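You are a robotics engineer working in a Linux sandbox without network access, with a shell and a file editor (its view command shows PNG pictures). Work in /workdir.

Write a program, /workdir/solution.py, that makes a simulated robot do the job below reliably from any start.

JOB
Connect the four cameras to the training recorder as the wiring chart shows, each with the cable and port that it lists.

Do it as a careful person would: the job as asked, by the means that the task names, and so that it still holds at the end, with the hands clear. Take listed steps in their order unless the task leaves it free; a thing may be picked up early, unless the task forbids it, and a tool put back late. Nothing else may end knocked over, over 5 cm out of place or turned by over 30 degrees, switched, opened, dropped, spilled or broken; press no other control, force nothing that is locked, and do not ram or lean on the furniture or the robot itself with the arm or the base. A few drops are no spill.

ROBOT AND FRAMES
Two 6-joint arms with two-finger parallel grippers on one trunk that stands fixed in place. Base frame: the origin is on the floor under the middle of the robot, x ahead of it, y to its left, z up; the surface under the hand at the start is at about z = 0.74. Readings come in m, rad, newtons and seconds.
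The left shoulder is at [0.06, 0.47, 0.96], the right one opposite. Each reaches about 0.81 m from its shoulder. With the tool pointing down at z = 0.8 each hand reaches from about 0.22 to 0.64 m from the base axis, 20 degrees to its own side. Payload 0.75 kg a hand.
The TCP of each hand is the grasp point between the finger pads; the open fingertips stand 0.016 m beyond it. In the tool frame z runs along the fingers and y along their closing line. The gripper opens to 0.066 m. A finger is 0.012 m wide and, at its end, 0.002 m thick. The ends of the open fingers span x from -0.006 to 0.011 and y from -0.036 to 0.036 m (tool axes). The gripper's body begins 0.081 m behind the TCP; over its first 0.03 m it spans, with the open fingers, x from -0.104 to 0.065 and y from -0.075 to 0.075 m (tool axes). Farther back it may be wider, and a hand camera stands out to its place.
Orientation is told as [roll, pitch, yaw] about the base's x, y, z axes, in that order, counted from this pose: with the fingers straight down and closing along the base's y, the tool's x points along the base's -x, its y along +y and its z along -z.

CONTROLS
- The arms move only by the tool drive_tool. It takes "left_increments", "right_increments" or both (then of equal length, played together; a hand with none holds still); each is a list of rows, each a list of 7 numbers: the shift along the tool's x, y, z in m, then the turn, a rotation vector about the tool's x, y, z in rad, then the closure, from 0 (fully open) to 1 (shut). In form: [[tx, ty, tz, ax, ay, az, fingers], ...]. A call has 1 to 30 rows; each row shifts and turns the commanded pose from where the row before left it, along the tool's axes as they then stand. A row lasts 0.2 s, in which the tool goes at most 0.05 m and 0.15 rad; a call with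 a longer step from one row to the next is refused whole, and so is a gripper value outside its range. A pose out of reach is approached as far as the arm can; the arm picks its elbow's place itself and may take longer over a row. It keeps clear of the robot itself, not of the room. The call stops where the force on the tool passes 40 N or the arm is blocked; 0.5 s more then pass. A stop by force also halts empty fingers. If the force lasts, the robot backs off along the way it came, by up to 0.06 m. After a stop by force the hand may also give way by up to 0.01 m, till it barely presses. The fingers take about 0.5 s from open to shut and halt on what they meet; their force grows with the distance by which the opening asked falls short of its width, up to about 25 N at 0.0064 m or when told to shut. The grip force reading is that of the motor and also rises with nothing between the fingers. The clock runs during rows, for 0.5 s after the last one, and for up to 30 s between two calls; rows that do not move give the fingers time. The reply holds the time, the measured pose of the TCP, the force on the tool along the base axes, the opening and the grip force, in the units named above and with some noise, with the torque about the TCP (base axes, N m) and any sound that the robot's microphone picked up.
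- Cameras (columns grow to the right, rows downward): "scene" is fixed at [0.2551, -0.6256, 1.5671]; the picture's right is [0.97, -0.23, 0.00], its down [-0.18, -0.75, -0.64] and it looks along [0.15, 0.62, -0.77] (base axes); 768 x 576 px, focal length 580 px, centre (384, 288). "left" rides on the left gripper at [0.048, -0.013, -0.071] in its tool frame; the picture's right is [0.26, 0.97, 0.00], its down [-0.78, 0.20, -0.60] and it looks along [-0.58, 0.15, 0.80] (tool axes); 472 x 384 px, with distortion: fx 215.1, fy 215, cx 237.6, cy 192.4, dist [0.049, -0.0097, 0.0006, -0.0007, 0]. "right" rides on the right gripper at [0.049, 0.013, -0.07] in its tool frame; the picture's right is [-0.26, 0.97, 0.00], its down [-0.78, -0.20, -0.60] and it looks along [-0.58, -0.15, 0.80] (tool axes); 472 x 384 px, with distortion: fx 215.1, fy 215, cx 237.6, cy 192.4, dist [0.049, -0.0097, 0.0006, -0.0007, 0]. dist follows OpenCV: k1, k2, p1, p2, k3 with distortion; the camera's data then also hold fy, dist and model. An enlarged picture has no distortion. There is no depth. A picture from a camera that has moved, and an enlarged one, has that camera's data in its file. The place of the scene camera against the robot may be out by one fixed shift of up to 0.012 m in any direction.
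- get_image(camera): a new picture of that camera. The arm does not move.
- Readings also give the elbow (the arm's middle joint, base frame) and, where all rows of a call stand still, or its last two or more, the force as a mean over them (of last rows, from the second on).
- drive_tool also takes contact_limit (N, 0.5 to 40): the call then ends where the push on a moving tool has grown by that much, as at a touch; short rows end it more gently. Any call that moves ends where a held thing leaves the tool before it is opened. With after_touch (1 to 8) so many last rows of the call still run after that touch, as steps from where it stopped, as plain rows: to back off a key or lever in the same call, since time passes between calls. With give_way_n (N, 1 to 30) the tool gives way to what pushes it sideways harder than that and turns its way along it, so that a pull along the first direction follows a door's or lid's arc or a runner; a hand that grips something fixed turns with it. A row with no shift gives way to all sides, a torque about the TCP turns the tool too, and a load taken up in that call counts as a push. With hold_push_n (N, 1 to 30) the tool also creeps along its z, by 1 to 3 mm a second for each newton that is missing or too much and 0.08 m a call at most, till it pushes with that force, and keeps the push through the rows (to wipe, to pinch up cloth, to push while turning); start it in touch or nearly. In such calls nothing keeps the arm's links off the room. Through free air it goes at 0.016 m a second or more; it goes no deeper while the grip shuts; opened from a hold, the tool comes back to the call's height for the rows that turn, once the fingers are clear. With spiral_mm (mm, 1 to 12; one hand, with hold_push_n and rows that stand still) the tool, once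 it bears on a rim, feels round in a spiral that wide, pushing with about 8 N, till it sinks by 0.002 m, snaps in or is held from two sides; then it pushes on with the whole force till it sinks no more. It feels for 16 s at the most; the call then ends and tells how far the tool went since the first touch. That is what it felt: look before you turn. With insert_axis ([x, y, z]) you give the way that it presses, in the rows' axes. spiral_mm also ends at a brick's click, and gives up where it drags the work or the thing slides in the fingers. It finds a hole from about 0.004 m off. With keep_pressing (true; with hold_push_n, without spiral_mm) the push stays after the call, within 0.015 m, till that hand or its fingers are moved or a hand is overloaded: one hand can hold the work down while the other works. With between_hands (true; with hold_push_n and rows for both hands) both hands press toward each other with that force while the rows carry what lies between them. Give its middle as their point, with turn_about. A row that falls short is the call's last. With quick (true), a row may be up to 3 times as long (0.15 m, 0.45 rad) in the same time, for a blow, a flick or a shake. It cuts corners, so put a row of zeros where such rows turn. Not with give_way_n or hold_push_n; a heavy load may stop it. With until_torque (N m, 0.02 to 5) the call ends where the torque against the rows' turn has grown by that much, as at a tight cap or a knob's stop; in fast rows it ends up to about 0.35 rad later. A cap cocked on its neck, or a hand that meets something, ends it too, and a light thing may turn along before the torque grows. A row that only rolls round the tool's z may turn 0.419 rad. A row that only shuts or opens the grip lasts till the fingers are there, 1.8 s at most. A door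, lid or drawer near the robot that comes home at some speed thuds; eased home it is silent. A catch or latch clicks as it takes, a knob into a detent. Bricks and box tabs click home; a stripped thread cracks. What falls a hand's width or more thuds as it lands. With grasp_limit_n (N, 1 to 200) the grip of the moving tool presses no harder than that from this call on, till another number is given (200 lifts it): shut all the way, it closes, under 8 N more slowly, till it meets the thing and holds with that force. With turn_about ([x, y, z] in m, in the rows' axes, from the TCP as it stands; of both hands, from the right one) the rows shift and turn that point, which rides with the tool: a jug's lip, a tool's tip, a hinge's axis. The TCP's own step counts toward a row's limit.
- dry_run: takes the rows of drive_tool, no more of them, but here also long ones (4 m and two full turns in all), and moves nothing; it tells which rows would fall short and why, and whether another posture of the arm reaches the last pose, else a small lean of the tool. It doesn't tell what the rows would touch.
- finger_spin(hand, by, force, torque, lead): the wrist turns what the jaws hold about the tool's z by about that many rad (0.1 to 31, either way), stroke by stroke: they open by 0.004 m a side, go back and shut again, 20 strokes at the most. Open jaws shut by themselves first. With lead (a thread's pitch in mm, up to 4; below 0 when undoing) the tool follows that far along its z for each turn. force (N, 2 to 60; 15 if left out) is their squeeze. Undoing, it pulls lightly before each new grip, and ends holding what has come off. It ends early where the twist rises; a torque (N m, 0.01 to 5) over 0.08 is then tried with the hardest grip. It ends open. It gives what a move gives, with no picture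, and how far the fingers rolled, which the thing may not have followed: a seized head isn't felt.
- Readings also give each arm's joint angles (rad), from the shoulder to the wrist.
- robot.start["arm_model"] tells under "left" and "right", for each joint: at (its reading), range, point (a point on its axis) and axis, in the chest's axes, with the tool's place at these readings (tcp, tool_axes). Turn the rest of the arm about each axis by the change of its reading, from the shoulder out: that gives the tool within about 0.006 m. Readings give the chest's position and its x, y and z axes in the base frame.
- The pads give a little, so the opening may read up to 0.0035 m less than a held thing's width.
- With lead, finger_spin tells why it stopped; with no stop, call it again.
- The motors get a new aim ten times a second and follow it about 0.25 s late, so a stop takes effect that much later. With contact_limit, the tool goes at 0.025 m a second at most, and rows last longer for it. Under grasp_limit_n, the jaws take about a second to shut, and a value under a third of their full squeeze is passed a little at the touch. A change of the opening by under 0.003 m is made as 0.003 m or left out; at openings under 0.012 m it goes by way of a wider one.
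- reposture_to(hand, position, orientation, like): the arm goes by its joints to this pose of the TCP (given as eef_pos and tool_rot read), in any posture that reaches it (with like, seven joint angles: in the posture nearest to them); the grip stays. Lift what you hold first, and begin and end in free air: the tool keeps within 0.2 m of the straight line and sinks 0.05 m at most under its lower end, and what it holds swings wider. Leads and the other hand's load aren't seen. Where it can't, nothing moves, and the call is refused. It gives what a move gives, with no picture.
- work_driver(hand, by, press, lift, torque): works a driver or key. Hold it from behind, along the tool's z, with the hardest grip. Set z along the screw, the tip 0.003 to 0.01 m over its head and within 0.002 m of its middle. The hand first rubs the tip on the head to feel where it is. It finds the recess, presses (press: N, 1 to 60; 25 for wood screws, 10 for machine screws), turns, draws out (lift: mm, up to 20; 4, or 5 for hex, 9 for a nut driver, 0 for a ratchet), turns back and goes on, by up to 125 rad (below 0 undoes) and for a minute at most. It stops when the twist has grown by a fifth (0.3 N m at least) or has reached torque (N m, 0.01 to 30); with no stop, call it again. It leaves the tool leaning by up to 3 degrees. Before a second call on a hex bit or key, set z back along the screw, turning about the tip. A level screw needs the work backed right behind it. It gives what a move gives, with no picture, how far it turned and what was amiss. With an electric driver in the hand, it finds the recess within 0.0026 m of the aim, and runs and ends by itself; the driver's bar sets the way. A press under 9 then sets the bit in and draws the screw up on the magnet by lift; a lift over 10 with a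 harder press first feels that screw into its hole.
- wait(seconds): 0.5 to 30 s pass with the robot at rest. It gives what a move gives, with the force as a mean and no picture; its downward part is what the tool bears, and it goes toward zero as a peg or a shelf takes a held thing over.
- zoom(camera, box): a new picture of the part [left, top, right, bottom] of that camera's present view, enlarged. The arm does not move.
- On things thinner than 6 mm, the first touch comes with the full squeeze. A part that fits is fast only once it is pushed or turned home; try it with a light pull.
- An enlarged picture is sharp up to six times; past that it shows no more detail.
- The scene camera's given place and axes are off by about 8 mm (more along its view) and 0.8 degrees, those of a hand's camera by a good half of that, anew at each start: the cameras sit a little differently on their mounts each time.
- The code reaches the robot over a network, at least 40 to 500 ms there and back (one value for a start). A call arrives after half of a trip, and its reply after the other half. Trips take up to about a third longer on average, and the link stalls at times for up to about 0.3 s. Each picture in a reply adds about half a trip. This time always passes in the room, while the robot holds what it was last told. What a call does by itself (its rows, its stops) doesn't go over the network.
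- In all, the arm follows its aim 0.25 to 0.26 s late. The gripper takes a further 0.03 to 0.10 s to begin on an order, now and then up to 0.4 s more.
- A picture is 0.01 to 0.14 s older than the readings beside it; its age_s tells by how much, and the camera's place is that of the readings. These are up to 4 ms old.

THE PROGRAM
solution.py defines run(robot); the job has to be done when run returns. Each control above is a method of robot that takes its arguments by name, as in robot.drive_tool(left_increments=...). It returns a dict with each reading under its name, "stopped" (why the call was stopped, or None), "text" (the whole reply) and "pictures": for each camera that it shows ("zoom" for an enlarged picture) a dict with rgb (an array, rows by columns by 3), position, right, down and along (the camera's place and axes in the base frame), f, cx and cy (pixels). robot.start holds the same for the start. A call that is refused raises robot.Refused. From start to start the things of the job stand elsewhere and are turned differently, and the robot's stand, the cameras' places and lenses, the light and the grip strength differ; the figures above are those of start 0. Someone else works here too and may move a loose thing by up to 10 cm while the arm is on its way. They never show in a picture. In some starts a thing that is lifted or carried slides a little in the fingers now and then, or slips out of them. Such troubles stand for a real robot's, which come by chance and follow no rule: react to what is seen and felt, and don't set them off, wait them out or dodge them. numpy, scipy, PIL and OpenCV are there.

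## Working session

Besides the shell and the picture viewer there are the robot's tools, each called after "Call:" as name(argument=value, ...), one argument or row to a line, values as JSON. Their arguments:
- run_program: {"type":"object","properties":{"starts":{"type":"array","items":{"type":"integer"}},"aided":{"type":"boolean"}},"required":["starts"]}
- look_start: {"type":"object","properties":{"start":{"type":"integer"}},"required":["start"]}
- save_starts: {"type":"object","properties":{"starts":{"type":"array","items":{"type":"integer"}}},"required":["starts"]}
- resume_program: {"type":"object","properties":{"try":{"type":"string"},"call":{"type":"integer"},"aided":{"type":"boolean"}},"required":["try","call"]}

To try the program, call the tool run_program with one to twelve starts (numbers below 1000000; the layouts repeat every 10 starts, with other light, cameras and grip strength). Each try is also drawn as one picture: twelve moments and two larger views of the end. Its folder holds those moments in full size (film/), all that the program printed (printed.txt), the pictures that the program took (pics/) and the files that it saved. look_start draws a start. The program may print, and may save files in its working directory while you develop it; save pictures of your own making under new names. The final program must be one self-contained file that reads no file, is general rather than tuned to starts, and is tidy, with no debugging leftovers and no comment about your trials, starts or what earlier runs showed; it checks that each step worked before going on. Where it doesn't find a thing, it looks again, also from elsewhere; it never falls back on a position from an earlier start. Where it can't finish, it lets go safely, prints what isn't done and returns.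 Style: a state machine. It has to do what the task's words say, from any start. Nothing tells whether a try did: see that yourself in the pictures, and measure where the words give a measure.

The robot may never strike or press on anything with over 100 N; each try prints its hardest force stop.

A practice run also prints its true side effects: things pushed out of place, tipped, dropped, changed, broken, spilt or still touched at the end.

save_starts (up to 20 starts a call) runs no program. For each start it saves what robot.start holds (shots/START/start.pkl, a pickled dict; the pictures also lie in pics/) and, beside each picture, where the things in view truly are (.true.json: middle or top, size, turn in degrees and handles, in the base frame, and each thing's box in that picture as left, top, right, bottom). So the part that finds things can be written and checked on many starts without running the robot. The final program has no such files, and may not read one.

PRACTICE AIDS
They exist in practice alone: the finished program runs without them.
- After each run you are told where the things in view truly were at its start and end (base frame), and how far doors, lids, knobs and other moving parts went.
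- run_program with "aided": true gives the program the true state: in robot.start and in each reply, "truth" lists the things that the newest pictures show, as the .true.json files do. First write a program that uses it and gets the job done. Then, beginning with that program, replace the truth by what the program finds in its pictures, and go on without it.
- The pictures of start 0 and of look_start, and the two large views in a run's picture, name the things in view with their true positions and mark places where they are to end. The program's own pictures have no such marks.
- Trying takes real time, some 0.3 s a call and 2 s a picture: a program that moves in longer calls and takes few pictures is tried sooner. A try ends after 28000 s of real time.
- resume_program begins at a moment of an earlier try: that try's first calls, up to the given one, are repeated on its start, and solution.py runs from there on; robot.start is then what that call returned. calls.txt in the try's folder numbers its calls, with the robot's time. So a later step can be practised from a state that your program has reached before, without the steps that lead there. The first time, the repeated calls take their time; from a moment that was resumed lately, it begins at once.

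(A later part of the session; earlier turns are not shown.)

```bash
cd /workdir && sed -n 1,330p solution.py
```

```text
"""Wire the cameras to the recorder as the wall chart shows."""
from itertools import combinations, islice, permutations, product, takewhile

import cv2
import numpy as np
from scipy.linalg import block_diag
from scipy.ndimage import gaussian_filter1d, map_coordinates
from scipy.sparse.csgraph import dijkstra, minimum_spanning_tree
from scipy.spatial import cKDTree
from scipy.spatial.transform import Rotation

MM = 1e-3
DEG = np.pi / 180
X, Y, Z = np.eye(3)
TABLE_Z = 0.74
FINGERS_DOWN = np.diag([-1.0, 1.0, -1.0])


# ---------------------------------------------------------------- geometry

def turn(vector):
    return cv2.Rodrigues(np.asarray(vector, float))[0]


def turn_vector(matrix):
    return Rotation.from_matrix(matrix).as_rotvec()


def unit(vectors):
    return vectors / (np.linalg.norm(vectors, axis=-1, keepdims=True) + 1e-12)


def wrap(angle):
    return (angle + np.pi) % (2 * np.pi) - np.pi


def half_wrap(angle):
    """The same for things that look alike after half a turn."""
    return wrap(2 * angle) / 2


def orthonormal(matrix):
    u, _, vt = np.linalg.svd(matrix)
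    return u @ vt


class Pose:
    """A place t with axes R."""

    def __init__(self, t=(0, 0, 0), R=np.eye(3)):
        self.t, self.R = np.array(t, float), np.array(R, float)

    def __matmul__(self, other):
        return Pose(self.R @ other.t + self.t, self.R @ other.R)

    def __call__(self, points):
        return np.asarray(points) @ self.R.T + self.t

    @property
    def inverse(self):
        return Pose(-self.R.T @ self.t, self.R.T)

    @property
    def heading(self):
        return np.arctan2(self.R[1, 0], self.R[0, 0])

    def shifted(self, offset):
        return Pose(self.t + offset, self.R)

    def nudged(self, step):
        """Shift by step[:3] and turn by step[3:], both in the pose's own axes."""
        return self @ Pose(step[:3], turn(step[3:]))

    def step_to(self, other):
        return np.r_[self.R.T @ (other.t - self.t), turn_vector(self.R.T @ other.R)]

    def distance(self, other):
        step = self.step_to(other)
        return np.linalg.norm(step[:3]), np.linalg.norm(step[3:])

    def line_to(self, other, stride, swing):
        """Poses along the straight way to other, which is the last of them."""
        length, angle = self.distance(other)
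        count = max(1, int(np.ceil(max(length / stride, angle / swing))))
        step = self.step_to(other)
        return [self.nudged(step * (i + 1) / count) for i in range(count)]


def level(point, heading):
    return Pose(point, turn(Z * heading))


def tool_pose(point, heading=0.0, tilt=0.0):
    """The tool facing along heading, its fingers tilted forward from straight down."""
    return Pose(point, turn(Z * heading) @ turn(-Y * tilt) @ FINGERS_DOWN)


# ---------------------------------------------------------------- arms

FULL_OPENING, FULL_SQUEEZE = 0.066, 200
JOINTS = [0, 1, 3, 4, 5, 6]
UPPER_ARM, UPPER_ARM_LEAN, FOREARM, WRIST_TO_TCP = 0.3059, 0.196, 0.3, 0.1997
LONGEST_REACH = 0.597
JOINT_STIFFNESS = np.array([172, 200, 270, 50, 100, 42])
USUAL_EDGE = np.array([3, 5, 7, 3, 0, 2]) * 1e-3


class Chain:
    """Kinematics of one arm."""

    def __init__(self, model, chest):
        self.zero = np.array(model['at'])[JOINTS]
        self.limits = np.array(model['range'])[JOINTS]
        self.points = chest(np.array(model['point'])[JOINTS])
        self.axes = unit(np.array(model['axis'])[JOINTS] @ chest.R.T)
        self.tool = chest @ Pose(model['tcp'], orthonormal(np.array(model['tool_axes']).T))
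        self.shoulder = self.points[1]

    def forward(self, q):
        """The tool's pose and its Jacobian."""
        R, t, axes, points = np.eye(3), np.zeros(3), [], []
        for axis, point, angle in zip(self.axes, self.points, q - self.zero):
            axes.append(R @ axis)
            points.append(R @ point + t)
            joint = turn(axis * angle)
            t, R = t + R @ (point - joint @ point), R @ joint
        tool = Pose(t, R) @ self.tool
        return tool, np.vstack([np.cross(axes, tool.t - np.array(points)).T, np.transpose(axes)])

    def solve(self, pose, q):
        """The joint angles near q that give the pose, or None."""
        for _ in range(30):
            tool, J = self.forward(q)
            error = np.r_[pose.t - tool.t, turn_vector(pose.R @ tool.R.T)]
            if np.abs(error).max() < 1e-5:
                return q
            step = np.linalg.solve(J.T @ J + 1e-6 * np.eye(6), J.T @ error)
            q = q + step * min(1.0, 0.4 / np.abs(step).max())
        return None

    def elbow_up(self, pose, spare):
        """The joint angles for the pose, or None if it is out of easy reach or needs the wrist nearly straight."""
        x, y, z = pose(-Z * WRIST_TO_TCP) - self.shoulder
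        length, azimuth, slope = np.linalg.norm([x, y, z]), np.arctan2(y, x), np.arctan2(np.hypot(x, y), z)
        if length > LONGEST_REACH - spare or np.hypot(x, y) < 0.12:
            return None
        upper = slope - np.arccos((UPPER_ARM ** 2 + length ** 2 - FOREARM ** 2) / (2 * UPPER_ARM * length))
        fore = slope + np.arccos((FOREARM ** 2 + length ** 2 - UPPER_ARM ** 2) / (2 * FOREARM * length))
        R, way = (turn(Z * azimuth) @ turn(Y * fore)).T @ pose.R, np.sign(self.axes[0, 2])
        q = np.array([way * azimuth, upper - UPPER_ARM_LEAN, fore - upper + UPPER_ARM_LEAN,
                      way * np.arctan2(R[1, 2], R[0, 2]), np.arccos(np.clip(R[2, 2], -1, 1)),
                      way * np.arctan2(R[2, 1], -R[2, 0])])
        return q if q[4] > 0.08 and abs(q[3]) < 1.6 + 0.8 * q[4] else None

    def track(self, q, poses):
        """The joint angles from q on through the poses, or None."""
        path = [q]
        for pose in poses:
            path.append(self.solve(pose, path[-1]))
            if path[-1] is None:
                return None

    def swing(self, start, goal):
        """The tool's poses while all joints turn evenly from start to goal."""
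        poses = [self.forward(q)[0] for q in np.linspace(start, goal, 7)]
        length, angle = 6 * np.max([a.distance(b) for a, b in zip(poses, poses[1:])], 0)
        count = int(max(length / 0.04, angle / 0.13, np.abs(goal - start).max() / 0.15)) + 1
        return [self.forward(q)[0] for q in np.linspace(start, goal, count + 1)[1:]]


class Arm:
    """One arm with its gripper. Its joints are soft and stick within a band around their aim,
    so a fine move leads each joint by the edge of that band, and by more where it has to push.
    The joints really stand at their readings plus bias; the aim is told in terms of the readings."""

    def __init__(self, robot, side, readings):
        self.robot, self.side, self.readings = robot, side, readings
        self.sign = 1 if side == 'left' else -1
        chest = Pose(readings['chest position'], np.array(readings['chest axes']).T)
        self.chain = Chain(readings['arm_model'][side], chest)
        self.aim, self.bias = self.read_pose, np.zeros(6)
        self.closure = float(np.clip(1 - self.width / FULL_OPENING, 0, 1))
        self.upper_edge, self.shoulder_play = USUAL_EDGE, 0.074
        self.strain, self.heard = np.zeros(6), ''

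    @property
    def read_pose(self):
        R = Rotation.from_euler('xyz', self.readings[self.side + '_tool_rot']).as_matrix()
        return Pose(self.readings[self.side + '_eef_pos'], R @ FINGERS_DOWN)

    def angles_for(self, read_pose):
        """The joints' readings that go with a pose near the present one."""
        rough = np.array(self.readings[self.side + '_joint angles'])[JOINTS]
        fine = self.chain.solve(read_pose, rough)
        return rough if fine is None else fine

    @property
    def joints(self):
        return self.angles_for(self.read_pose) + self.bias

    @property
    def pose(self):
        return self.chain.forward(self.joints)[0]

    @property
    def width(self):
        return self.readings[self.side + '_width']

    @property
    def lead(self):
        """How far each joint's aim is ahead of the joint."""
        return self.angles_for(self.aim) - self.angles_for(self.read_pose)

    def posture(self, pose, spare=0.0):
        """The joint angles for the pose, or None if it leaves too little to spare of the reach or a joint's range."""
        q = self.chain.elbow_up(pose, spare)
        room = -1 if q is None else ((q - self.bias - self.chain.limits.T) * [[1], [-1]]).min()
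        return q if room > 0.06 + 10 * spare else None

    def lever(self, q):
        return max(0.25, abs(self.chain.forward(q)[1][2, 1]))

    def band(self, q):
        """The width of each joint's band; the shoulder's grows with the arm's weight on it."""
        return np.array([0.005, self.shoulder_play * self.lever(q), 0.011, 0.004, 0.005, 0.004])

    def aim_for(self, q):
        return self.chain.forward(q - self.bias + self.strain)[0]

    def drive(self, aims, rest=0, **options):
        """Pass through the aims, then rest for some rows; True if nothing stopped the arm."""
        aims = [pose for a, b in zip([self.aim] + aims, aims) for pose in a.line_to(b, 0.045, 0.14)]
        aims += (aims[-1:] or [self.aim]) * rest
        for first in range(0, len(aims), 30):
            rows, last = [], self.aim
            for aim in aims[first:first + 30]:
                step = np.round(last.step_to(aim), 4)
                rows.append([*map(float, step), self.closure])
                last = last.nudged(step)
            reply = self.robot.drive_tool(**{self.side + '_increments': rows}, **options)
            self.aim = last
            self.readings.update(reply)
            self.heard += reply.get('heard') or ''
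            fell_short = any(words in reply['text'] for words in ('out of reach', 'now the measured'))
            self.upper_edge = USUAL_EDGE if fell_short else self.upper_edge
            if reply['stopped'] or fell_short or self.aim.distance(self.read_pose)[0] > 0.06:
                self.aim, self.strain = self.read_pose, np.zeros(6)
                return False
        return True

    def open_to(self, width, rest=3):
        self.closure = round(float(np.clip(1 - width / FULL_OPENING, 0, 1)), 3)
        self.drive([], rest)

    def pinch(self, force=FULL_SQUEEZE):
        self.closure = 1.0
        self.drive([], 5, grasp_limit_n=force)

    def relax(self):
        """Stop pushing: aim each joint at the middle of its band."""
        q, self.strain = self.joints, np.zeros(6)
        self.drive([self.aim_for(q + self.upper_edge - self.band(q) / 2)], 1)

    def follow(self, poses, force=np.zeros(3), at=np.zeros(3), rest=1):
        """Pass through the poses, pushing with a force at a point of the tool.
        Gives the joints' planned path, or None if the arm was stopped."""
        path, aims = self.chain.track(self.joints, poses), []
        if path is None:
            return None
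        lead = np.clip(self.lead - self.strain, self.upper_edge - self.band(path[0]), self.upper_edge)
        tool, J = self.chain.forward(path[0])
        self.strain = J.T @ np.r_[force, np.cross(tool.R @ at, force)] / JOINT_STIFFNESS
        for step, q in zip(np.diff(path, axis=0), path[1:]):
            before, lead = lead, np.where(np.abs(step) > 2e-4, self.upper_edge - (step < 0) * self.band(q), lead)
            if not aims and np.abs(lead - before).max() > 0.02:
                aims.append(self.aim_for(path[0] + lead))
            aims.append(self.aim_for(q + lead))
        return path if self.drive(aims, rest) else None

    def move(self, poses):
        """Follow the poses through free air, and learn from where the joints come to rest."""
        path = self.follow(poses)
        if path is not None:
            self.learn_band(path)
        return path is not None

    def glide(self, goal, stride=0.012):
        return self.move(self.pose.line_to(goal, stride, 0.08))

    def learn_band(self, path):
        """A joint that has surely moved one way at last rests at that edge of its band."""
        q, lead, steps = self.joints, self.lead, np.diff(path, axis=0)
        way, band = np.sign(steps[-1]), self.band(q)
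        onward = np.cumprod(steps[::-1] * way > -2e-4, axis=0)
        run = (steps[::-1] * way * onward).sum(0)
        sure = (run > 0.004 + band / 3) | (onward[-1] > 0) & (run > 1e-3) & ((q - path[0]) * way > 2e-3)
        edge = np.where(sure, lead + (way < 0) * band, np.clip(self.upper_edge, lead, lead + band))
        if sure[1] and way[1] < 0:
            self.shoulder_play = np.clip(self.shoulder_play - 0.6 * (edge - self.upper_edge)[1] / self.lever(q), 0.03, 0.13)
            edge[1] = self.upper_edge[1]
        self.upper_edge = np.clip(self.upper_edge + 0.75 * (edge - self.upper_edge), -0.05, 0.05)

    def place(self, goal, tolerance=1.2 * MM, tries=3):
        """Bring the tool's reading close to the goal; False if something stops it."""
        for _ in range(tries):
            if not self.glide(goal):
                return False
            length, angle = self.pose.distance(goal)
            if length < tolerance and angle < tolerance * 20:
                break
        return True


# ---------------------------------------------------------------- keeping clear

def lattice(xs, ys, zs):
    return np.stack(np.meshgrid(xs, ys, zs), -1).reshape(-1, 3)


GRIPPER_BODY = np.vstack([
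    lattice([-30, 30], np.linspace(-75, 75, 7), [-75, -110]),
    lattice([-95], [-28, 0, 28], [-105]), lattice([-105], [-28, 0, 28], [-130]), lattice([-62], [-20, 20], [-90]),
    lattice([65], [-25, 0, 25], [-68, -92]), lattice([-42, 42], [-42, 0, 42], [-150, -200, -240])]) * MM
GRIPPER = np.vstack([GRIPPER_BODY] + [
    lattice([-2 - 0.331 * up, 8 + 0.209 * up], [-14 - 0.43 * up, 14 + 0.43 * up], [16 - up]) * MM for up in range(0, 57, 7)])
OPEN_TIPS = lattice([-2, 8], [-36, 36], [16]) * MM
LADEN_GRIPPER = np.vstack([GRIPPER, [-0.02, 0, 0.024]])
STAND_X = 0.168
STAND_FOOT = np.array([0.165, 0, 0.76])
```

Call:
run_program(
  starts=[400,401,402,403,404,405,406,407,408,409,410,411],
)

```text
start 400: the program ran to its end; ended at 843 s after 563 calls; force stops 0; side effects: none; picture: runs/073_start400/film.png
truly, at the start (base frame, m): red network cable middle [0.344, 0.314, 0.743]; red plug middle [0.255, 0.158, 0.745], turned 163.0 degrees; red plug middle [0.3, 0.13, 0.745], turned 163.0 degrees; green network cable middle [0.372, -0.231, 0.743]; green plug middle [0.349, -0.048, 0.745], turned -2.0 degrees; green plug middle [0.397, -0.049, 0.745], turned -2.0 degrees; orange network cable middle [0.412, 0.3, 0.745]; orange plug middle [0.391, 0.109, 0.745], turned 179.0 degrees; orange plug middle [0.431, 0.128, 0.745], turned 174.0 degrees; purple network cable middle [0.288, -0.235, 0.743]; purple plug middle [0.254, -0.055, 0.745], turned 4.0 degrees; purple plug middle [0.302, -0.051, 0.745], turned 4.0 degrees
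truly, at the end (base frame, m): red network cable middle [0.304, 0.131, 0.756]; red plug middle [0.457, -0.058, 0.772], turned -90.0 degrees; red plug middle [0.457, 0.33, 0.772], turned -89.0 degrees; green network cable middle [0.28, 0.112, 0.751]; green plug middle [0.457, 0.195, 0.772], turned -90.0 degrees; green plug middle [0.457, 0.014, 0.772], turned -90.0 degrees; orange network cable middle [0.325, -0.112, 0.757]; orange plug middle [0.457, -0.275, 0.772], turned -91.0 degrees; orange plug middle [0.457, -0.094, 0.772], turned -91.0 degrees; purple network cable middle [0.303, -0.216, 0.751]; purple plug middle [0.456, -0.022, 0.772], turned -89.0 degrees; purple plug middle [0.457, -0.41, 0.772], turned -91.0 degrees

start 401: the program ran to its end; ended at 1001 s after 660 calls; force stops 0; side effects: none; picture: runs/073_start401/film.png
truly, at the start (base frame, m): red network cable middle [0.252, 0.33, 0.743]; red plug middle [0.213, 0.15, 0.745], turned 175.0 degrees; red plug middle [0.26, 0.146, 0.745], turned 175.0 degrees; green network cable middle [0.324, -0.177, 0.744]; green plug middle [0.292, 0.003, 0.745], turned 5.0 degrees; green plug middle [0.34, 0.008, 0.745], turned 2.0 degrees; orange network cable middle [0.307, 0.268, 0.743]; orange plug middle [0.305, 0.084, 0.745], turned -146.0 degrees; orange plug middle [0.345, 0.11, 0.745], turned -146.0 degrees; purple network cable middle [0.266, -0.307, 0.744]; purple plug middle [0.208, -0.122, 0.745], turned 12.0 degrees; purple plug middle [0.242, -0.141, 0.745], turned 23.0 degrees
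truly, at the end (base frame, m): red network cable middle [0.304, 0.188, 0.752]; red plug middle [0.456, -0.008, 0.772], turned -91.0 degrees; red plug middle [0.457, 0.38, 0.772], turned -89.0 degrees; green network cable middle [0.279, 0.149, 0.752]; green plug middle [0.457, 0.245, 0.772], turned -89.0 degrees; green plug middle [0.457, 0.064, 0.772], turned -90.0 degrees; orange network cable middle [0.287, -0.094, 0.751]; orange plug middle [0.457, -0.225, 0.772], turned -91.0 degrees; orange plug middle [0.457, -0.044, 0.772], turned -90.0 degrees; purple network cable middle [0.303, -0.168, 0.754]; purple plug middle [0.457, 0.028, 0.772], turned -90.0 degrees; purple plug middle [0.457, -0.36, 0.772], turned -91.0 degrees; teal t-shirt middle [0.321, -0.736, 0.786], its own corners (two of the hem, then the upper outer ends) [[0.364, -0.638, 0.742], [0.345, -0.67, 0.741], [0.281, -0.64, 0.771], [0.296, -0.64, 0.744]], the middle of its top edge [0.3, -0.795, 0.819], 12% lying open

start 402: the program ran to its end; ended at 735 s after 495 calls; force stops 0; side effects: none; picture: runs/073_start402/film.png
truly, at the start (base frame, m): red network cable middle [0.287, 0.318, 0.743]; red plug middle [0.247, 0.139, 0.745], turned 160.0 degrees; green network cable middle [0.392, -0.261, 0.745]; green plug middle [0.335, -0.089, 0.745], turned 15.0 degrees; green plug middle [0.381, -0.077, 0.745], turned 15.0 degrees; orange network cable middle [0.422, 0.315, 0.745]; orange plug middle [0.409, 0.171, 0.753], turned 142.0 degrees; orange plug middle [0.411, 0.126, 0.746], turned 153.0 degrees; purple network cable middle [0.323, -0.303, 0.743]; purple plug middle [0.246, -0.135, 0.745], turned 32.0 degrees
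truly, at the end (base frame, m): red network cable middle [0.304, 0.185, 0.755]; red plug middle [0.457, -0.008, 0.772], turned -88.0 degrees; red plug middle [0.457, 0.38, 0.772], turned -89.0 degrees; green network cable middle [0.278, 0.152, 0.752]; green plug middle [0.457, 0.245, 0.772], turned -89.0 degrees; green plug middle [0.457, 0.064, 0.772], turned -90.0 degrees; orange network cable middle [0.302, -0.154, 0.753]; orange plug middle [0.457, -0.044, 0.772], turned -90.0 degrees; orange plug middle [0.457, -0.225, 0.772], turned -90.0 degrees; purple network cable middle [0.303, -0.166, 0.753]; purple plug middle [0.457, 0.028, 0.772], turned -89.0 degrees; purple plug middle [0.456, -0.36, 0.772], turned -91.0 degrees

start 403: the program ran to its end; ended at 1086 s after 735 calls; force stops 1, the hardest at 40 N; side effects: none; picture: runs/073_start403/film.png
truly, at the start (base frame, m): red network cable middle [0.259, 0.229, 0.744]; red plug middle [0.221, 0.047, 0.745], turned 176.0 degrees; red plug middle [0.269, 0.046, 0.745], turned 177.0 degrees; green network cable middle [0.324, -0.207, 0.744]; green plug middle [0.359, -0.03, 0.745], turned -15.0 degrees; green plug middle [0.395, -0.035, 0.745], turned -19.0 degrees; orange network cable middle [0.335, 0.279, 0.744]; orange plug middle [0.394, 0.105, 0.745], turned -156.0 degrees; orange plug middle [0.437, 0.125, 0.745], turned -153.0 degrees; purple network cable middle [0.236, -0.256, 0.744]; purple plug middle [0.196, -0.071, 0.745], turned 8.0 degrees; purple plug middle [0.241, -0.078, 0.745], turned 7.0 degrees
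truly, at the end (base frame, m): red network cable middle [0.305, 0.187, 0.751]; red plug middle [0.457, -0.008, 0.772], turned -91.0 degrees; red plug middle [0.457, 0.38, 0.772], turned -89.0 degrees; green network cable middle [0.28, 0.142, 0.754]; green plug middle [0.457, 0.245, 0.772], turned -88.0 degrees; green plug middle [0.457, 0.064, 0.772], turned -89.0 degrees; orange network cable middle [0.347, -0.04, 0.762]; orange plug middle [0.456, -0.224, 0.772], turned -92.0 degrees; orange plug middle [0.457, -0.044, 0.772], turned -91.0 degrees; purple network cable middle [0.303, -0.167, 0.753]; purple plug middle [0.457, 0.028, 0.772], turned -90.0 degrees; purple plug middle [0.457, -0.36, 0.772], turned -90.0 degrees

start 404: the program ran to its end; ended at 1060 s after 633 calls; force stops 1, the hardest at 40 N; side effects: none; picture: runs/073_start404/film.png
truly, at the start (base frame, m): red network cable middle [0.334, 0.234, 0.743]; red plug middle [0.247, 0.072, 0.745], turned 160.0 degrees; red plug middle [0.292, 0.055, 0.745], turned 160.0 degrees; green network cable middle [0.375, -0.237, 0.744]; green plug middle [0.406, -0.057, 0.745], turned -16.0 degrees; green plug middle [0.454, -0.069, 0.745], turned -18.0 degrees; orange network cable middle [0.483, 0.288, 0.805]; orange plug middle [0.391, 0.163, 0.746], turned 162.0 degrees; orange plug middle [0.436, 0.148, 0.746], turned 161.0 degrees; purple network cable middle [0.281, -0.269, 0.744]; purple plug middle [0.239, -0.085, 0.745], turned 7.0 degrees; purple plug middle [0.283, -0.091, 0.745], turned 5.0 degrees
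truly, at the end (base frame, m): red network cable middle [0.304, 0.237, 0.756]; red plug middle [0.457, 0.042, 0.772], turned -90.0 degrees; red plug middle [0.457, 0.43, 0.772], turned -90.0 degrees; green network cable middle [0.303, 0.164, 0.753]; green plug middle [0.457, 0.294, 0.772], turned -88.0 degrees; green plug middle [0.457, 0.114, 0.772], turned -89.0 degrees; orange network cable middle [0.333, 0.014, 0.755]; orange plug middle [0.457, -0.174, 0.772], turned -92.0 degrees; orange plug middle [0.457, 0.006, 0.772], turned -90.0 degrees; purple network cable middle [0.303, -0.116, 0.755]; purple plug middle [0.457, 0.078, 0.772], turned -90.0 degrees; purple plug middle [0.457, -0.31, 0.772], turned -90.0 degrees; teal t-shirt middle [0.321, -0.686, 0.786], its own corners (two of the hem, then the upper outer ends) [[0.364, -0.588, 0.742], [0.345, -0.62, 0.741], [0.281, -0.59, 0.771], [0.296, -0.59, 0.744]], the middle of its top edge [0.3, -0.745, 0.819], 12% lying open

start 405: the program ran to its end; ended at 941 s after 620 calls; force stops 4, the hardest at 40 N; side effects: none; picture: runs/073_start405/film.png
truly, at the start (base frame, m): red network cable middle [0.364, 0.34, 0.743]; red plug middle [0.297, 0.169, 0.745], turned 166.0 degrees; red plug middle [0.343, 0.158, 0.745], turned 166.0 degrees; green network cable middle [0.456, -0.222, 0.743]; green plug middle [0.439, -0.038, 0.745], turned -3.0 degrees; green plug middle [0.487, -0.041, 0.745], turned -3.0 degrees; orange network cable middle [0.447, 0.273, 0.743]; orange plug middle [0.401, 0.095, 0.745], turned 173.0 degrees; orange plug middle [0.448, 0.089, 0.745], turned 173.0 degrees; purple network cable middle [0.325, -0.27, 0.743]; purple plug middle [0.35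, -0.088, 0.745], turned -15.0 degrees; purple plug middle [0.397, -0.101, 0.745], turned -16.0 degrees
truly, at the end (base frame, m): red network cable middle [0.354, 0.187, 0.755]; red plug middle [0.507, -0.008, 0.772], turned -90.0 degrees; red plug middle [0.507, 0.38, 0.772], turned -89.0 degrees; green network cable middle [0.329, 0.161, 0.751]; green plug middle [0.507, 0.245, 0.772], turned -90.0 degrees; green plug middle [0.507, 0.064, 0.772], turned -90.0 degrees; orange network cable middle [0.329, -0.131, 0.753]; orange plug middle [0.507, -0.225, 0.772], turned -90.0 degrees; orange plug middle [0.507, -0.044, 0.772], turned -90.0 degrees; purple network cable middle [0.353, -0.168, 0.752]; purple plug middle [0.507, 0.028, 0.772], turned -89.0 degrees; purple plug middle [0.507, -0.36, 0.772], turned -91.0 degrees

start 406: the program ran to its end; ended at 3001 s after 1730 calls; force stops 65, the hardest at 40 N; side effects: none; picture: runs/073_start406/film.png
truly, at the start (base frame, m): red network cable middle [0.382, 0.337, 0.743]; red plug middle [0.28, 0.184, 0.745], turned 154.0 degrees; red plug middle [0.323, 0.163, 0.745], turned 154.0 degrees; green network cable middle [0.448, -0.232, 0.743]; green plug middle [0.385, -0.072, 0.745], turned 33.0 degrees; green plug middle [0.425, -0.046, 0.745], turned 33.0 degrees; orange network cable middle [0.317, 0.252, 0.746]; orange plug middle [0.392, 0.085, 0.745], turned -147.0 degrees; orange plug middle [0.432, 0.111, 0.745], turned -147.0 degrees; purple network cable middle [0.271, -0.175, 0.743]; purple plug middle [0.306, 0.006, 0.745], turned -18.0 degrees; purple plug middle [0.351, -0.009, 0.745], turned -18.0 degrees
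truly, at the end (base frame, m): red network cable middle [0.353, 0.185, 0.755]; red plug middle [0.507, -0.007, 0.772], turned -92.0 degrees; red plug middle [0.507, 0.379, 0.772], turned -88.0 degrees; green network cable middle [0.33, 0.167, 0.751]; green plug middle [0.507, 0.244, 0.772], turned -88.0 degrees; green plug middle [0.507, 0.064, 0.772], turned -89.0 degrees; orange network cable middle [0.373, -0.044, 0.754]; orange plug middle [0.507, -0.224, 0.772], turned -92.0 degrees; orange plug middle [0.507, -0.043, 0.772], turned -92.0 degrees; purple network cable middle [0.353, -0.165, 0.754]; purple plug middle [0.507, 0.028, 0.772], turned -90.0 degrees; purple plug middle [0.507, -0.359, 0.772], turned -92.0 degrees
Not done: the purple cable's recorder port is not connected.

start 407: the program ran to its end; ended at 1196 s after 685 calls; force stops 3, the hardest at 40 N; side effects: none; picture: runs/073_start407/film.png
truly, at the start (base frame, m): red network cable middle [0.272, 0.256, 0.743]; red plug middle [0.222, 0.079, 0.745], turned 172.0 degrees; red plug middle [0.27, 0.072, 0.745], turned 172.0 degrees; green network cable middle [0.429, -0.195, 0.743]; green plug middle [0.393, -0.043, 0.745], turned 38.0 degrees; green plug middle [0.431, -0.013, 0.745], turned 38.0 degrees; orange network cable middle [0.412, 0.297, 0.744]; orange plug middle [0.38, 0.119, 0.745], turned 175.0 degrees; orange plug middle [0.428, 0.115, 0.745], turned 175.0 degrees; purple network cable middle [0.259, -0.359, 0.743]; purple plug middle [0.232, -0.177, 0.745], turned 1.0 degrees; purple plug middle [0.28, -0.176, 0.745], turned 1.0 degrees
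truly, at the end (base frame, m): red network cable middle [0.304, 0.182, 0.752]; red plug middle [0.457, 0.38, 0.772], turned -88.0 degrees; green network cable middle [0.411, 0.074, 0.773]; green plug middle [0.456, 0.245, 0.772], turned -89.0 degrees; green plug middle [0.456, 0.064, 0.772], turned -88.0 degrees; orange network cable middle [0.388, -0.063, 0.759]; orange plug middle [0.457, -0.224, 0.772], turned -92.0 degrees; orange plug middle [0.457, -0.044, 0.772], turned -90.0 degrees; purple network cable middle [0.303, -0.165, 0.753]; purple plug middle [0.457, -0.36, 0.772], turned -91.0 degrees; teal t-shirt middle [0.321, -0.736, 0.786], its own corners (two of the hem, then the upper outer ends) [[0.364, -0.638, 0.742], [0.346, -0.67, 0.741], [0.281, -0.639, 0.771], [0.296, -0.64, 0.744]], the middle of its top edge [0.3, -0.795, 0.819], 12% lying open

start 408: the program ran to its end; ended at 933 s after 567 calls; force stops 2, the hardest at 40 N; side effects: none; picture: runs/073_start408/film.png
truly, at the start (base frame, m): red network cable middle [0.294, 0.218, 0.743]; red plug middle [0.194, 0.064, 0.745], turned 155.0 degrees; red plug middle [0.237, 0.043, 0.745], turned 155.0 degrees; green network cable middle [0.336, -0.179, 0.743]; green plug middle [0.314, 0.004, 0.745], turned -1.0 degrees; green plug middle [0.362, 0.003, 0.745], turned -1.0 degrees; orange network cable middle [0.419, 0.376, 0.744]; orange plug middle [0.373, 0.203, 0.745], turned 164.0 degrees; orange plug middle [0.419, 0.189, 0.745], turned 164.0 degrees; purple network cable middle [0.249, -0.245, 0.743]; purple plug middle [0.253, -0.061, 0.745], turned -9.0 degrees; purple plug middle [0.3, -0.068, 0.745], turned -9.0 degrees
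truly, at the end (base frame, m): red network cable middle [0.304, 0.186, 0.753]; red plug middle [0.457, -0.008, 0.772], turned -90.0 degrees; red plug middle [0.457, 0.38, 0.772], turned -89.0 degrees; green network cable middle [0.279, 0.151, 0.755]; green plug middle [0.457, 0.245, 0.772], turned -89.0 degrees; green plug middle [0.457, 0.064, 0.772], turned -90.0 degrees; orange network cable middle [0.279, -0.155, 0.753]; orange plug middle [0.456, -0.225, 0.772], turned -91.0 degrees; orange plug middle [0.457, -0.044, 0.772], turned -90.0 degrees; purple network cable middle [0.304, -0.167, 0.751]; purple plug middle [0.457, 0.028, 0.772], turned -90.0 degrees; purple plug middle [0.457, -0.36, 0.772], turned -91.0 degrees

start 409: the program ran to its end; ended at 3127 s after 2043 calls; force stops 0; side effects: none; picture: runs/073_start409/film.png
truly, at the start (base frame, m): red network cable middle [0.222, 0.334, 0.744]; red plug middle [0.227, 0.155, 0.745], turned 173.0 degrees; green network cable middle [0.388, -0.323, 0.743]; green plug middle [0.375, -0.149, 0.745], turned 12.0 degrees; green plug middle [0.422, -0.139, 0.745], turned 12.0 degrees; orange network cable middle [0.32, 0.281, 0.744]; orange plug middle [0.38, 0.107, 0.745], turned -156.0 degrees; orange plug middle [0.422, 0.128, 0.745], turned -152.0 degrees; purple network cable middle [0.282, -0.201, 0.743]; purple plug middle [0.291, -0.017, 0.745], turned -10.0 degrees; purple plug middle [0.338, -0.026, 0.745], turned -10.0 degrees
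truly, at the end (base frame, m): red network cable middle [0.368, 0.171, 0.758]; red plug middle [0.457, -0.008, 0.772], turned -91.0 degrees; red plug middle [0.456, 0.38, 0.772], turned -89.0 degrees; green network cable middle [0.281, 0.161, 0.752]; green plug middle [0.457, 0.245, 0.772], turned -88.0 degrees; green plug middle [0.455, 0.064, 0.772], turned -89.0 degrees; orange network cable middle [0.279, -0.127, 0.752]; orange plug middle [0.457, -0.225, 0.772], turned -91.0 degrees; orange plug middle [0.457, -0.043, 0.772], turned -92.0 degrees; purple network cable middle [0.311, -0.151, 0.752]; purple plug middle [0.456, 0.029, 0.772], turned -92.0 degrees; purple plug middle [0.457, -0.36, 0.772], turned -91.0 degrees

start 410: the program ran to its end; ended at 1071 s after 636 calls; force stops 0; side effects: none; picture: runs/073_start410/film.png
truly, at the start (base frame, m): red network cable middle [0.344, 0.314, 0.743]; red plug middle [0.255, 0.158, 0.745], turned 163.0 degrees; red plug middle [0.299, 0.13, 0.745], turned 163.0 degrees; green network cable middle [0.372, -0.231, 0.743]; green plug middle [0.349, -0.048, 0.745], turned -2.0 degrees; green plug middle [0.397, -0.049, 0.745], turned -2.0 degrees; orange network cable middle [0.412, 0.3, 0.745]; orange plug middle [0.391, 0.109, 0.745], turned 179.0 degrees; orange plug middle [0.431, 0.128, 0.745], turned 174.0 degrees; purple network cable middle [0.288, -0.235, 0.743]; purple plug middle [0.254, -0.055, 0.745], turned 4.0 degrees; purple plug middle [0.302, -0.051, 0.745], turned 4.0 degrees
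truly, at the end (base frame, m): red network cable middle [0.304, 0.136, 0.755]; red plug middle [0.457, -0.058, 0.772], turned -90.0 degrees; red plug middle [0.457, 0.33, 0.772], turned -88.0 degrees; green network cable middle [0.286, 0.107, 0.753]; green plug middle [0.457, 0.195, 0.772], turned -90.0 degrees; green plug middle [0.457, 0.014, 0.772], turned -90.0 degrees; orange network cable middle [0.322, -0.114, 0.757]; orange plug middle [0.457, -0.274, 0.772], turned -91.0 degrees; orange plug middle [0.457, -0.094, 0.772], turned -91.0 degrees; purple network cable middle [0.304, -0.215, 0.751]; purple plug middle [0.456, -0.022, 0.772], turned -90.0 degrees; purple plug middle [0.457, -0.41, 0.772], turned -90.0 degrees

start 411: the program ran to its end; ended at 1008 s after 705 calls; force stops 0; side effects: none; picture: runs/073_start411/film.png
truly, at the start (base frame, m): red network cable middle [0.252, 0.33, 0.743]; red plug middle [0.213, 0.15, 0.745], turned 175.0 degrees; red plug middle [0.26, 0.146, 0.745], turned 175.0 degrees; green network cable middle [0.324, -0.177, 0.744]; green plug middle [0.292, 0.003, 0.745], turned 5.0 degrees; green plug middle [0.34, 0.008, 0.745], turned 2.0 degrees; orange network cable middle [0.307, 0.268, 0.743]; orange plug middle [0.305, 0.084, 0.745], turned -146.0 degrees; orange plug middle [0.345, 0.11, 0.745], turned -146.0 degrees; purple network cable middle [0.266, -0.307, 0.744]; purple plug middle [0.208, -0.122, 0.745], turned 12.0 degrees; purple plug middle [0.242, -0.141, 0.745], turned 23.0 degrees
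truly, at the end (base frame, m): red network cable middle [0.304, 0.187, 0.753]; red plug middle [0.457, -0.008, 0.772], turned -91.0 degrees; red plug middle [0.457, 0.38, 0.772], turned -89.0 degrees; green network cable middle [0.284, 0.125, 0.752]; green plug middle [0.457, 0.245, 0.772], turned -89.0 degrees; green plug middle [0.457, 0.064, 0.772], turned -90.0 degrees; orange network cable middle [0.307, -0.06, 0.753]; orange plug middle [0.457, -0.224, 0.772], turned -92.0 degrees; orange plug middle [0.457, -0.044, 0.772], turned -90.0 degrees; purple network cable middle [0.303, -0.168, 0.754]; purple plug middle [0.457, 0.028, 0.772], turned -89.0 degrees; purple plug middle [0.457, -0.36, 0.772], turned -90.0 degrees; teal t-shirt middle [0.321, -0.736, 0.786], its own corners (two of the hem, then the upper outer ends) [[0.364, -0.638, 0.742], [0.345, -0.67, 0.741], [0.281, -0.64, 0.771], [0.296, -0.64, 0.744]], the middle of its top edge [0.3, -0.795, 0.819], 12% lying open
```

```bash
cd /workdir && for s in 400 401 402 403 404 405 406 407 408 409 410 411; do echo "== $s: $(cat runs/073_start$s/printed.txt | head -5)"; done; ls runs/073_start406 runs/073_start406/pics | head -20; ls runs/073_start406/pics | wc -l
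```

```text
== 400: 
== 401: 
== 402: 
== 403: 
== 404: 
== 405: 
== 406: Not done: the purple cable's recorder port is not connected.
== 407: 
== 408: 
== 409: 
== 410: 
== 411: 
runs/073_start406:
calls.txt
film
film.png
pics
printed.txt
solution.py

runs/073_start406/pics:
000_left.json
000_left.png
000_right.json
000_right.png
000_scene.json
000_scene.png
005_zoom.json
005_zoom.png
010_zoom.json
010_zoom.png
013_zoom.json
658
```

View /workdir/runs/073_start406/film.png

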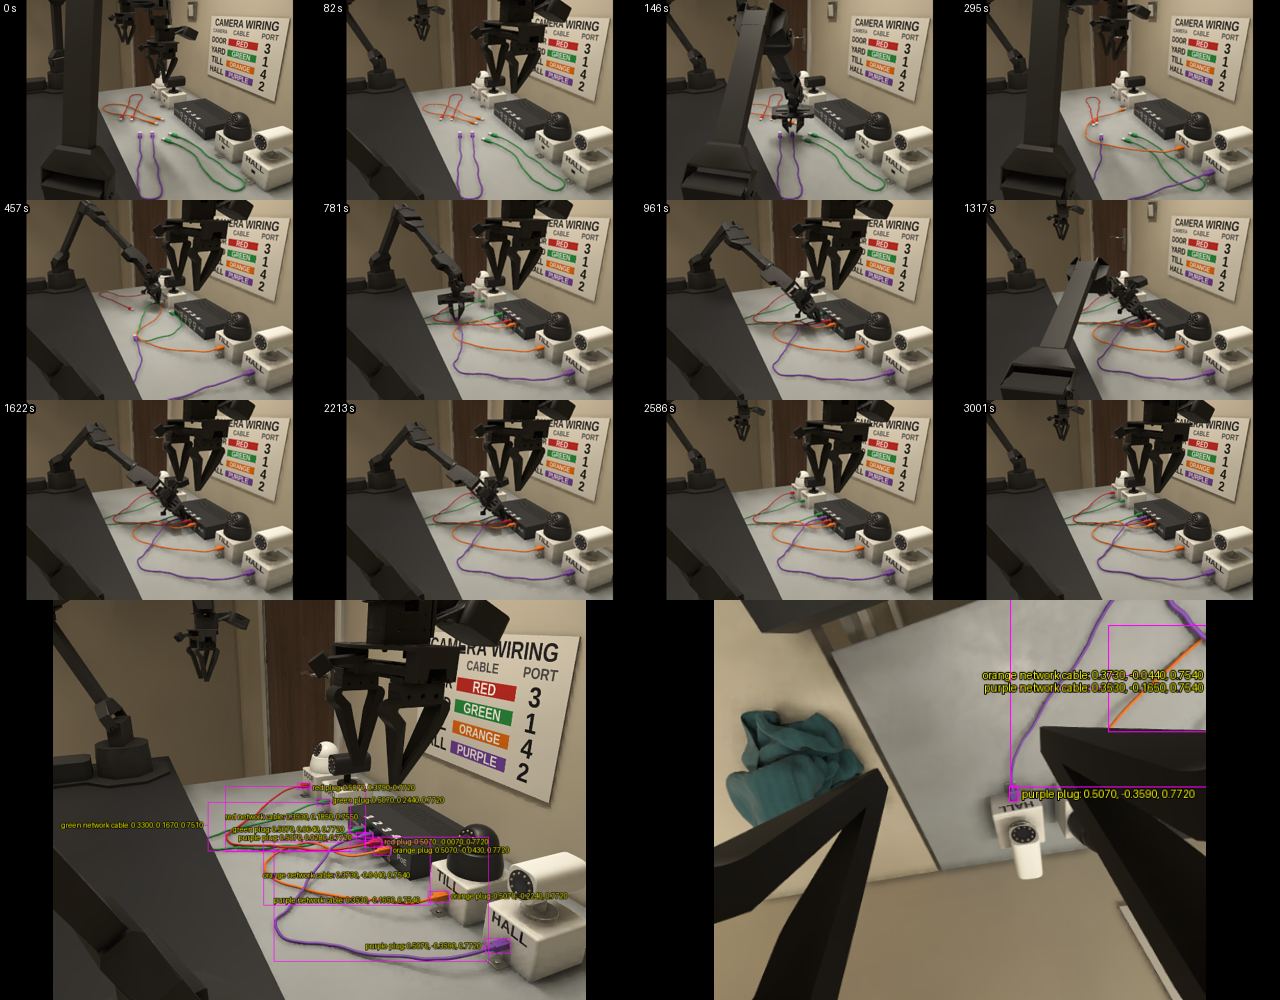

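View /workdir/runs/073_start407/film.png

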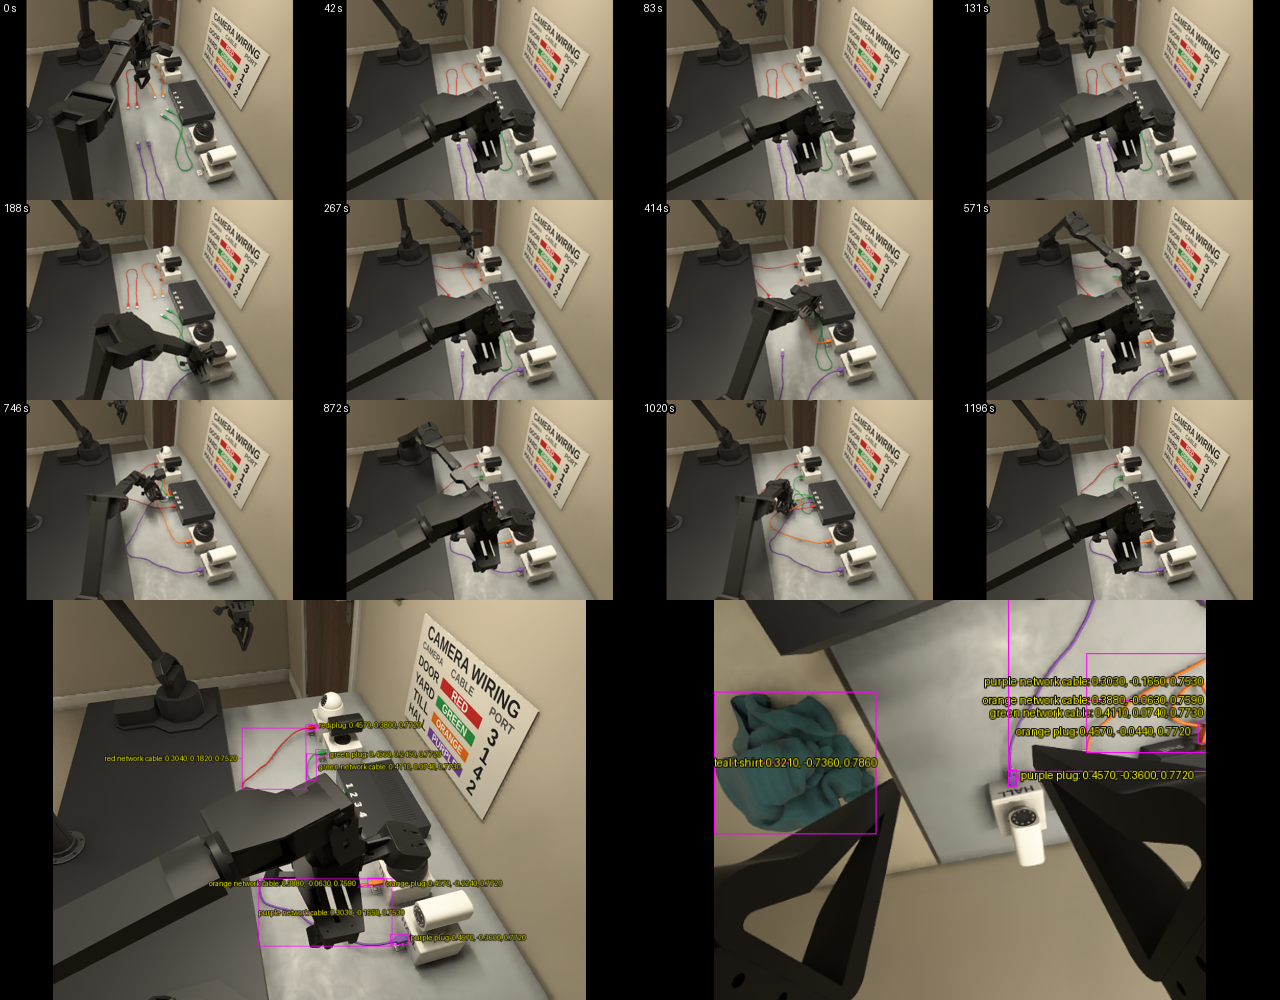

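```bash
cd /workdir && cp solution.py dev/solution_b073.py; ls runs/073_start407/pics/*.png | tail -14; echo; sed -n 1,3p runs/073_start406/calls.txt | cut -c1-250; awk 'NR>=560 && NR<=700' runs/073_start406/calls.txt | cut -c1-150 | head -150
```

```text
runs/073_start407/pics/684_zoom.png
runs/073_start407/pics/686_zoom.png
runs/073_start407/pics/691_zoom.png
runs/073_start407/pics/695_zoom.png
runs/073_start407/pics/697_zoom.png
runs/073_start407/pics/713_zoom.png
runs/073_start407/pics/717_zoom.png
runs/073_start407/pics/720_zoom.png
runs/073_start407/pics/724_zoom.png
runs/073_start407/pics/727_zoom.png
runs/073_start407/pics/730_zoom.png
runs/073_start407/pics/734_zoom.png
runs/073_start407/pics/737_zoom.png
runs/073_start407/pics/740_zoom.png

1 2.9 s drive_tool
2 4.2 s drive_tool
3 6.0 s drive_tool
560 887.8 s drive_tool
561 888.1 s zoom
562 889.8 s drive_tool
563 890.0 s zoom
564 891.9 s drive_tool
565 893.0 s drive_tool
566 894.0 s drive_tool
567 897.0 s drive_tool
568 899.6 s drive_tool
569 901.6 s drive_tool
570 903.7 s drive_tool
571 905.8 s drive_tool
572 907.9 s drive_tool
573 909.8 s drive_tool
574 910.9 s drive_tool
575 913.0 s drive_tool
576 915.1 s drive_tool
577 917.2 s drive_tool
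578 918.3 s drive_tool
579 919.5 s drive_tool
580 920.6 s drive_tool
581 922.9 s drive_tool
582 925.2 s drive_tool
583 927.1 s drive_tool
584 927.3 s zoom
585 928.8 s drive_tool
586 929.0 s zoom
587 930.6 s drive_tool
588 932.1 s drive_tool
589 933.4 s drive_tool
590 935.4 s drive_tool
591 937.5 s drive_tool
592 939.8 s drive_tool
593 942.3 s drive_tool
594 944.6 s drive_tool
595 946.6 s drive_tool
596 948.8 s drive_tool
597 950.8 s drive_tool
598 951.9 s drive_tool
599 954.0 s drive_tool
600 956.0 s drive_tool
601 958.1 s drive_tool
602 960.2 s drive_tool
603 961.3 s drive_tool
604 963.2 s drive_tool
605 964.7 s drive_tool
606 964.9 s zoom
607 966.6 s drive_tool
608 966.7 s zoom
609 968.5 s drive_tool
610 969.6 s drive_tool
611 970.7 s drive_tool
612 973.6 s drive_tool
613 975.5 s drive_tool
614 976.6 s drive_tool
615 978.7 s drive_tool
616 980.6 s drive_tool
617 981.7 s drive_tool
618 983.6 s drive_tool
619 985.0 s drive_tool
620 985.1 s zoom
621 986.9 s drive_tool
622 987.0 s zoom
623 988.9 s drive_tool
624 990.0 s drive_tool
625 991.2 s drive_tool
626 994.1 s drive_tool
627 997.0 s drive_tool
628 999.7 s drive_tool
629 1002.6 s drive_tool
630 1004.7 s drive_tool
631 1006.8 s drive_tool
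632 1008.9 s drive_tool
633 1011.0 s drive_tool
634 1013.0 s drive_tool
635 1014.1 s drive_tool
636 1016.2 s drive_tool
637 1018.3 s drive_tool
638 1020.4 s drive_tool
639 1021.5 s drive_tool
640 1022.6 s drive_tool
641 1023.7 s drive_tool
642 1025.2 s drive_tool
643 1027.6 s drive_tool
644 1030.1 s drive_tool
645 1030.3 s zoom
646 1031.8 s drive_tool
647 1032.0 s zoom
648 1033.6 s drive_tool
649 1035.0 s drive_tool
650 1036.4 s drive_tool
651 1038.2 s drive_tool
652 1040.1 s drive_tool
653 1042.0 s drive_tool
654 1044.0 s drive_tool
655 1046.3 s drive_tool
656 1047.9 s drive_tool
657 1050.0 s drive_tool
658 1052.0 s drive_tool
659 1053.1 s drive_tool
660 1055.0 s drive_tool
661 1057.1 s drive_tool
662 1059.2 s drive_tool
663 1061.3 s drive_tool
664 1063.4 s drive_tool
665 1064.5 s drive_tool
666 1066.5 s drive_tool
667 1068.0 s drive_tool
668 1068.2 s zoom
669 1069.9 s drive_tool
670 1070.1 s zoom
671 1071.9 s drive_tool
672 1073.0 s drive_tool
673 1073.8 s drive_tool
674 1076.5 s drive_tool
675 1079.2 s drive_tool
676 1081.1 s drive_tool
677 1083.0 s drive_tool
678 1085.1 s drive_tool
679 1087.2 s drive_tool
680 1088.3 s drive_tool
681 1090.2 s drive_tool
682 1092.8 s drive_tool
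683 1094.9 s drive_tool
684 1096.0 s drive_tool
685 1097.1 s drive_tool
686 1098.1 s drive_tool
687 1100.3 s drive_tool
688 1102.4 s drive_tool
689 1104.2 s drive_tool
690 1104.4 s zoom
691 1105.9 s drive_tool
692 1106.1 s zoom
693 1107.7 s drive_tool
694 1109.4 s drive_tool
695 1110.6 s drive_tool
696 1112.0 s drive_tool
697 1113.9 s drive_tool
698 1116.1 s drive_tool
699 1118.2 s drive_tool
700 1119.9 s drive_tool
```

```bash
cd /workdir && grep -n "    def \|^class " src/60_job.py | tr '\n' ' ' | sed 's/    def //g' | cut -c1-4000
```

```text
17:class Job: 20:__init__(self, robot): 30:run(self): 43:park(self, hand): 46:use(self, hand): 52:plan(self, sightings): 55:begin(self, picks): 61:devices(self): 65:bench_middle(self): 69:note_sockets(self, view, seen, shift, angle): 78:note_obstacles(self): 83:tip(self): 88:depth(self): 93:snapped(self): 97:aimed(self, depth, aside, up): 101:push(self, poses, inward, upward=0.0): 105:shove(self, way, limit, done): 119:well_held(self): 126:fit_held(self, view, least_share, wide=False): 146:measure_loose(self, rough, zoom, shift, span): 160:fit_lying(self, shift, span): 170:look_down(self, hand, point): 179:pinch_cable(self, cable, spot, grip): 206:open_gently(self): 214:leave(self): 219:set_down(self, places, takers): 235:calibrate(self): 245:read_chart(self): 266:find_devices(self): 281:measure_sockets(self): 309:sort_out(self): 329:unhook(self): 354:survey(self): 389:approach(self): 410:choose(self): 425:tug(self): 444:rake(self): 474:grasp(self): 507:lift(self): 522:regrip(self): 546:lay_down(self): 559:give_up(self): 565:let_go(self): 574:carry(self): 581:align(self): 609:enter(self): 632:seat(self): 634:    limit(): 648:withdraw(self): 661:release(self): 669:verify(self): 679:press_home(self): 704:check_stand(self): 724:tuck(self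): 748:inspect(self): 769:recover(self): 780:finish(self): 
```

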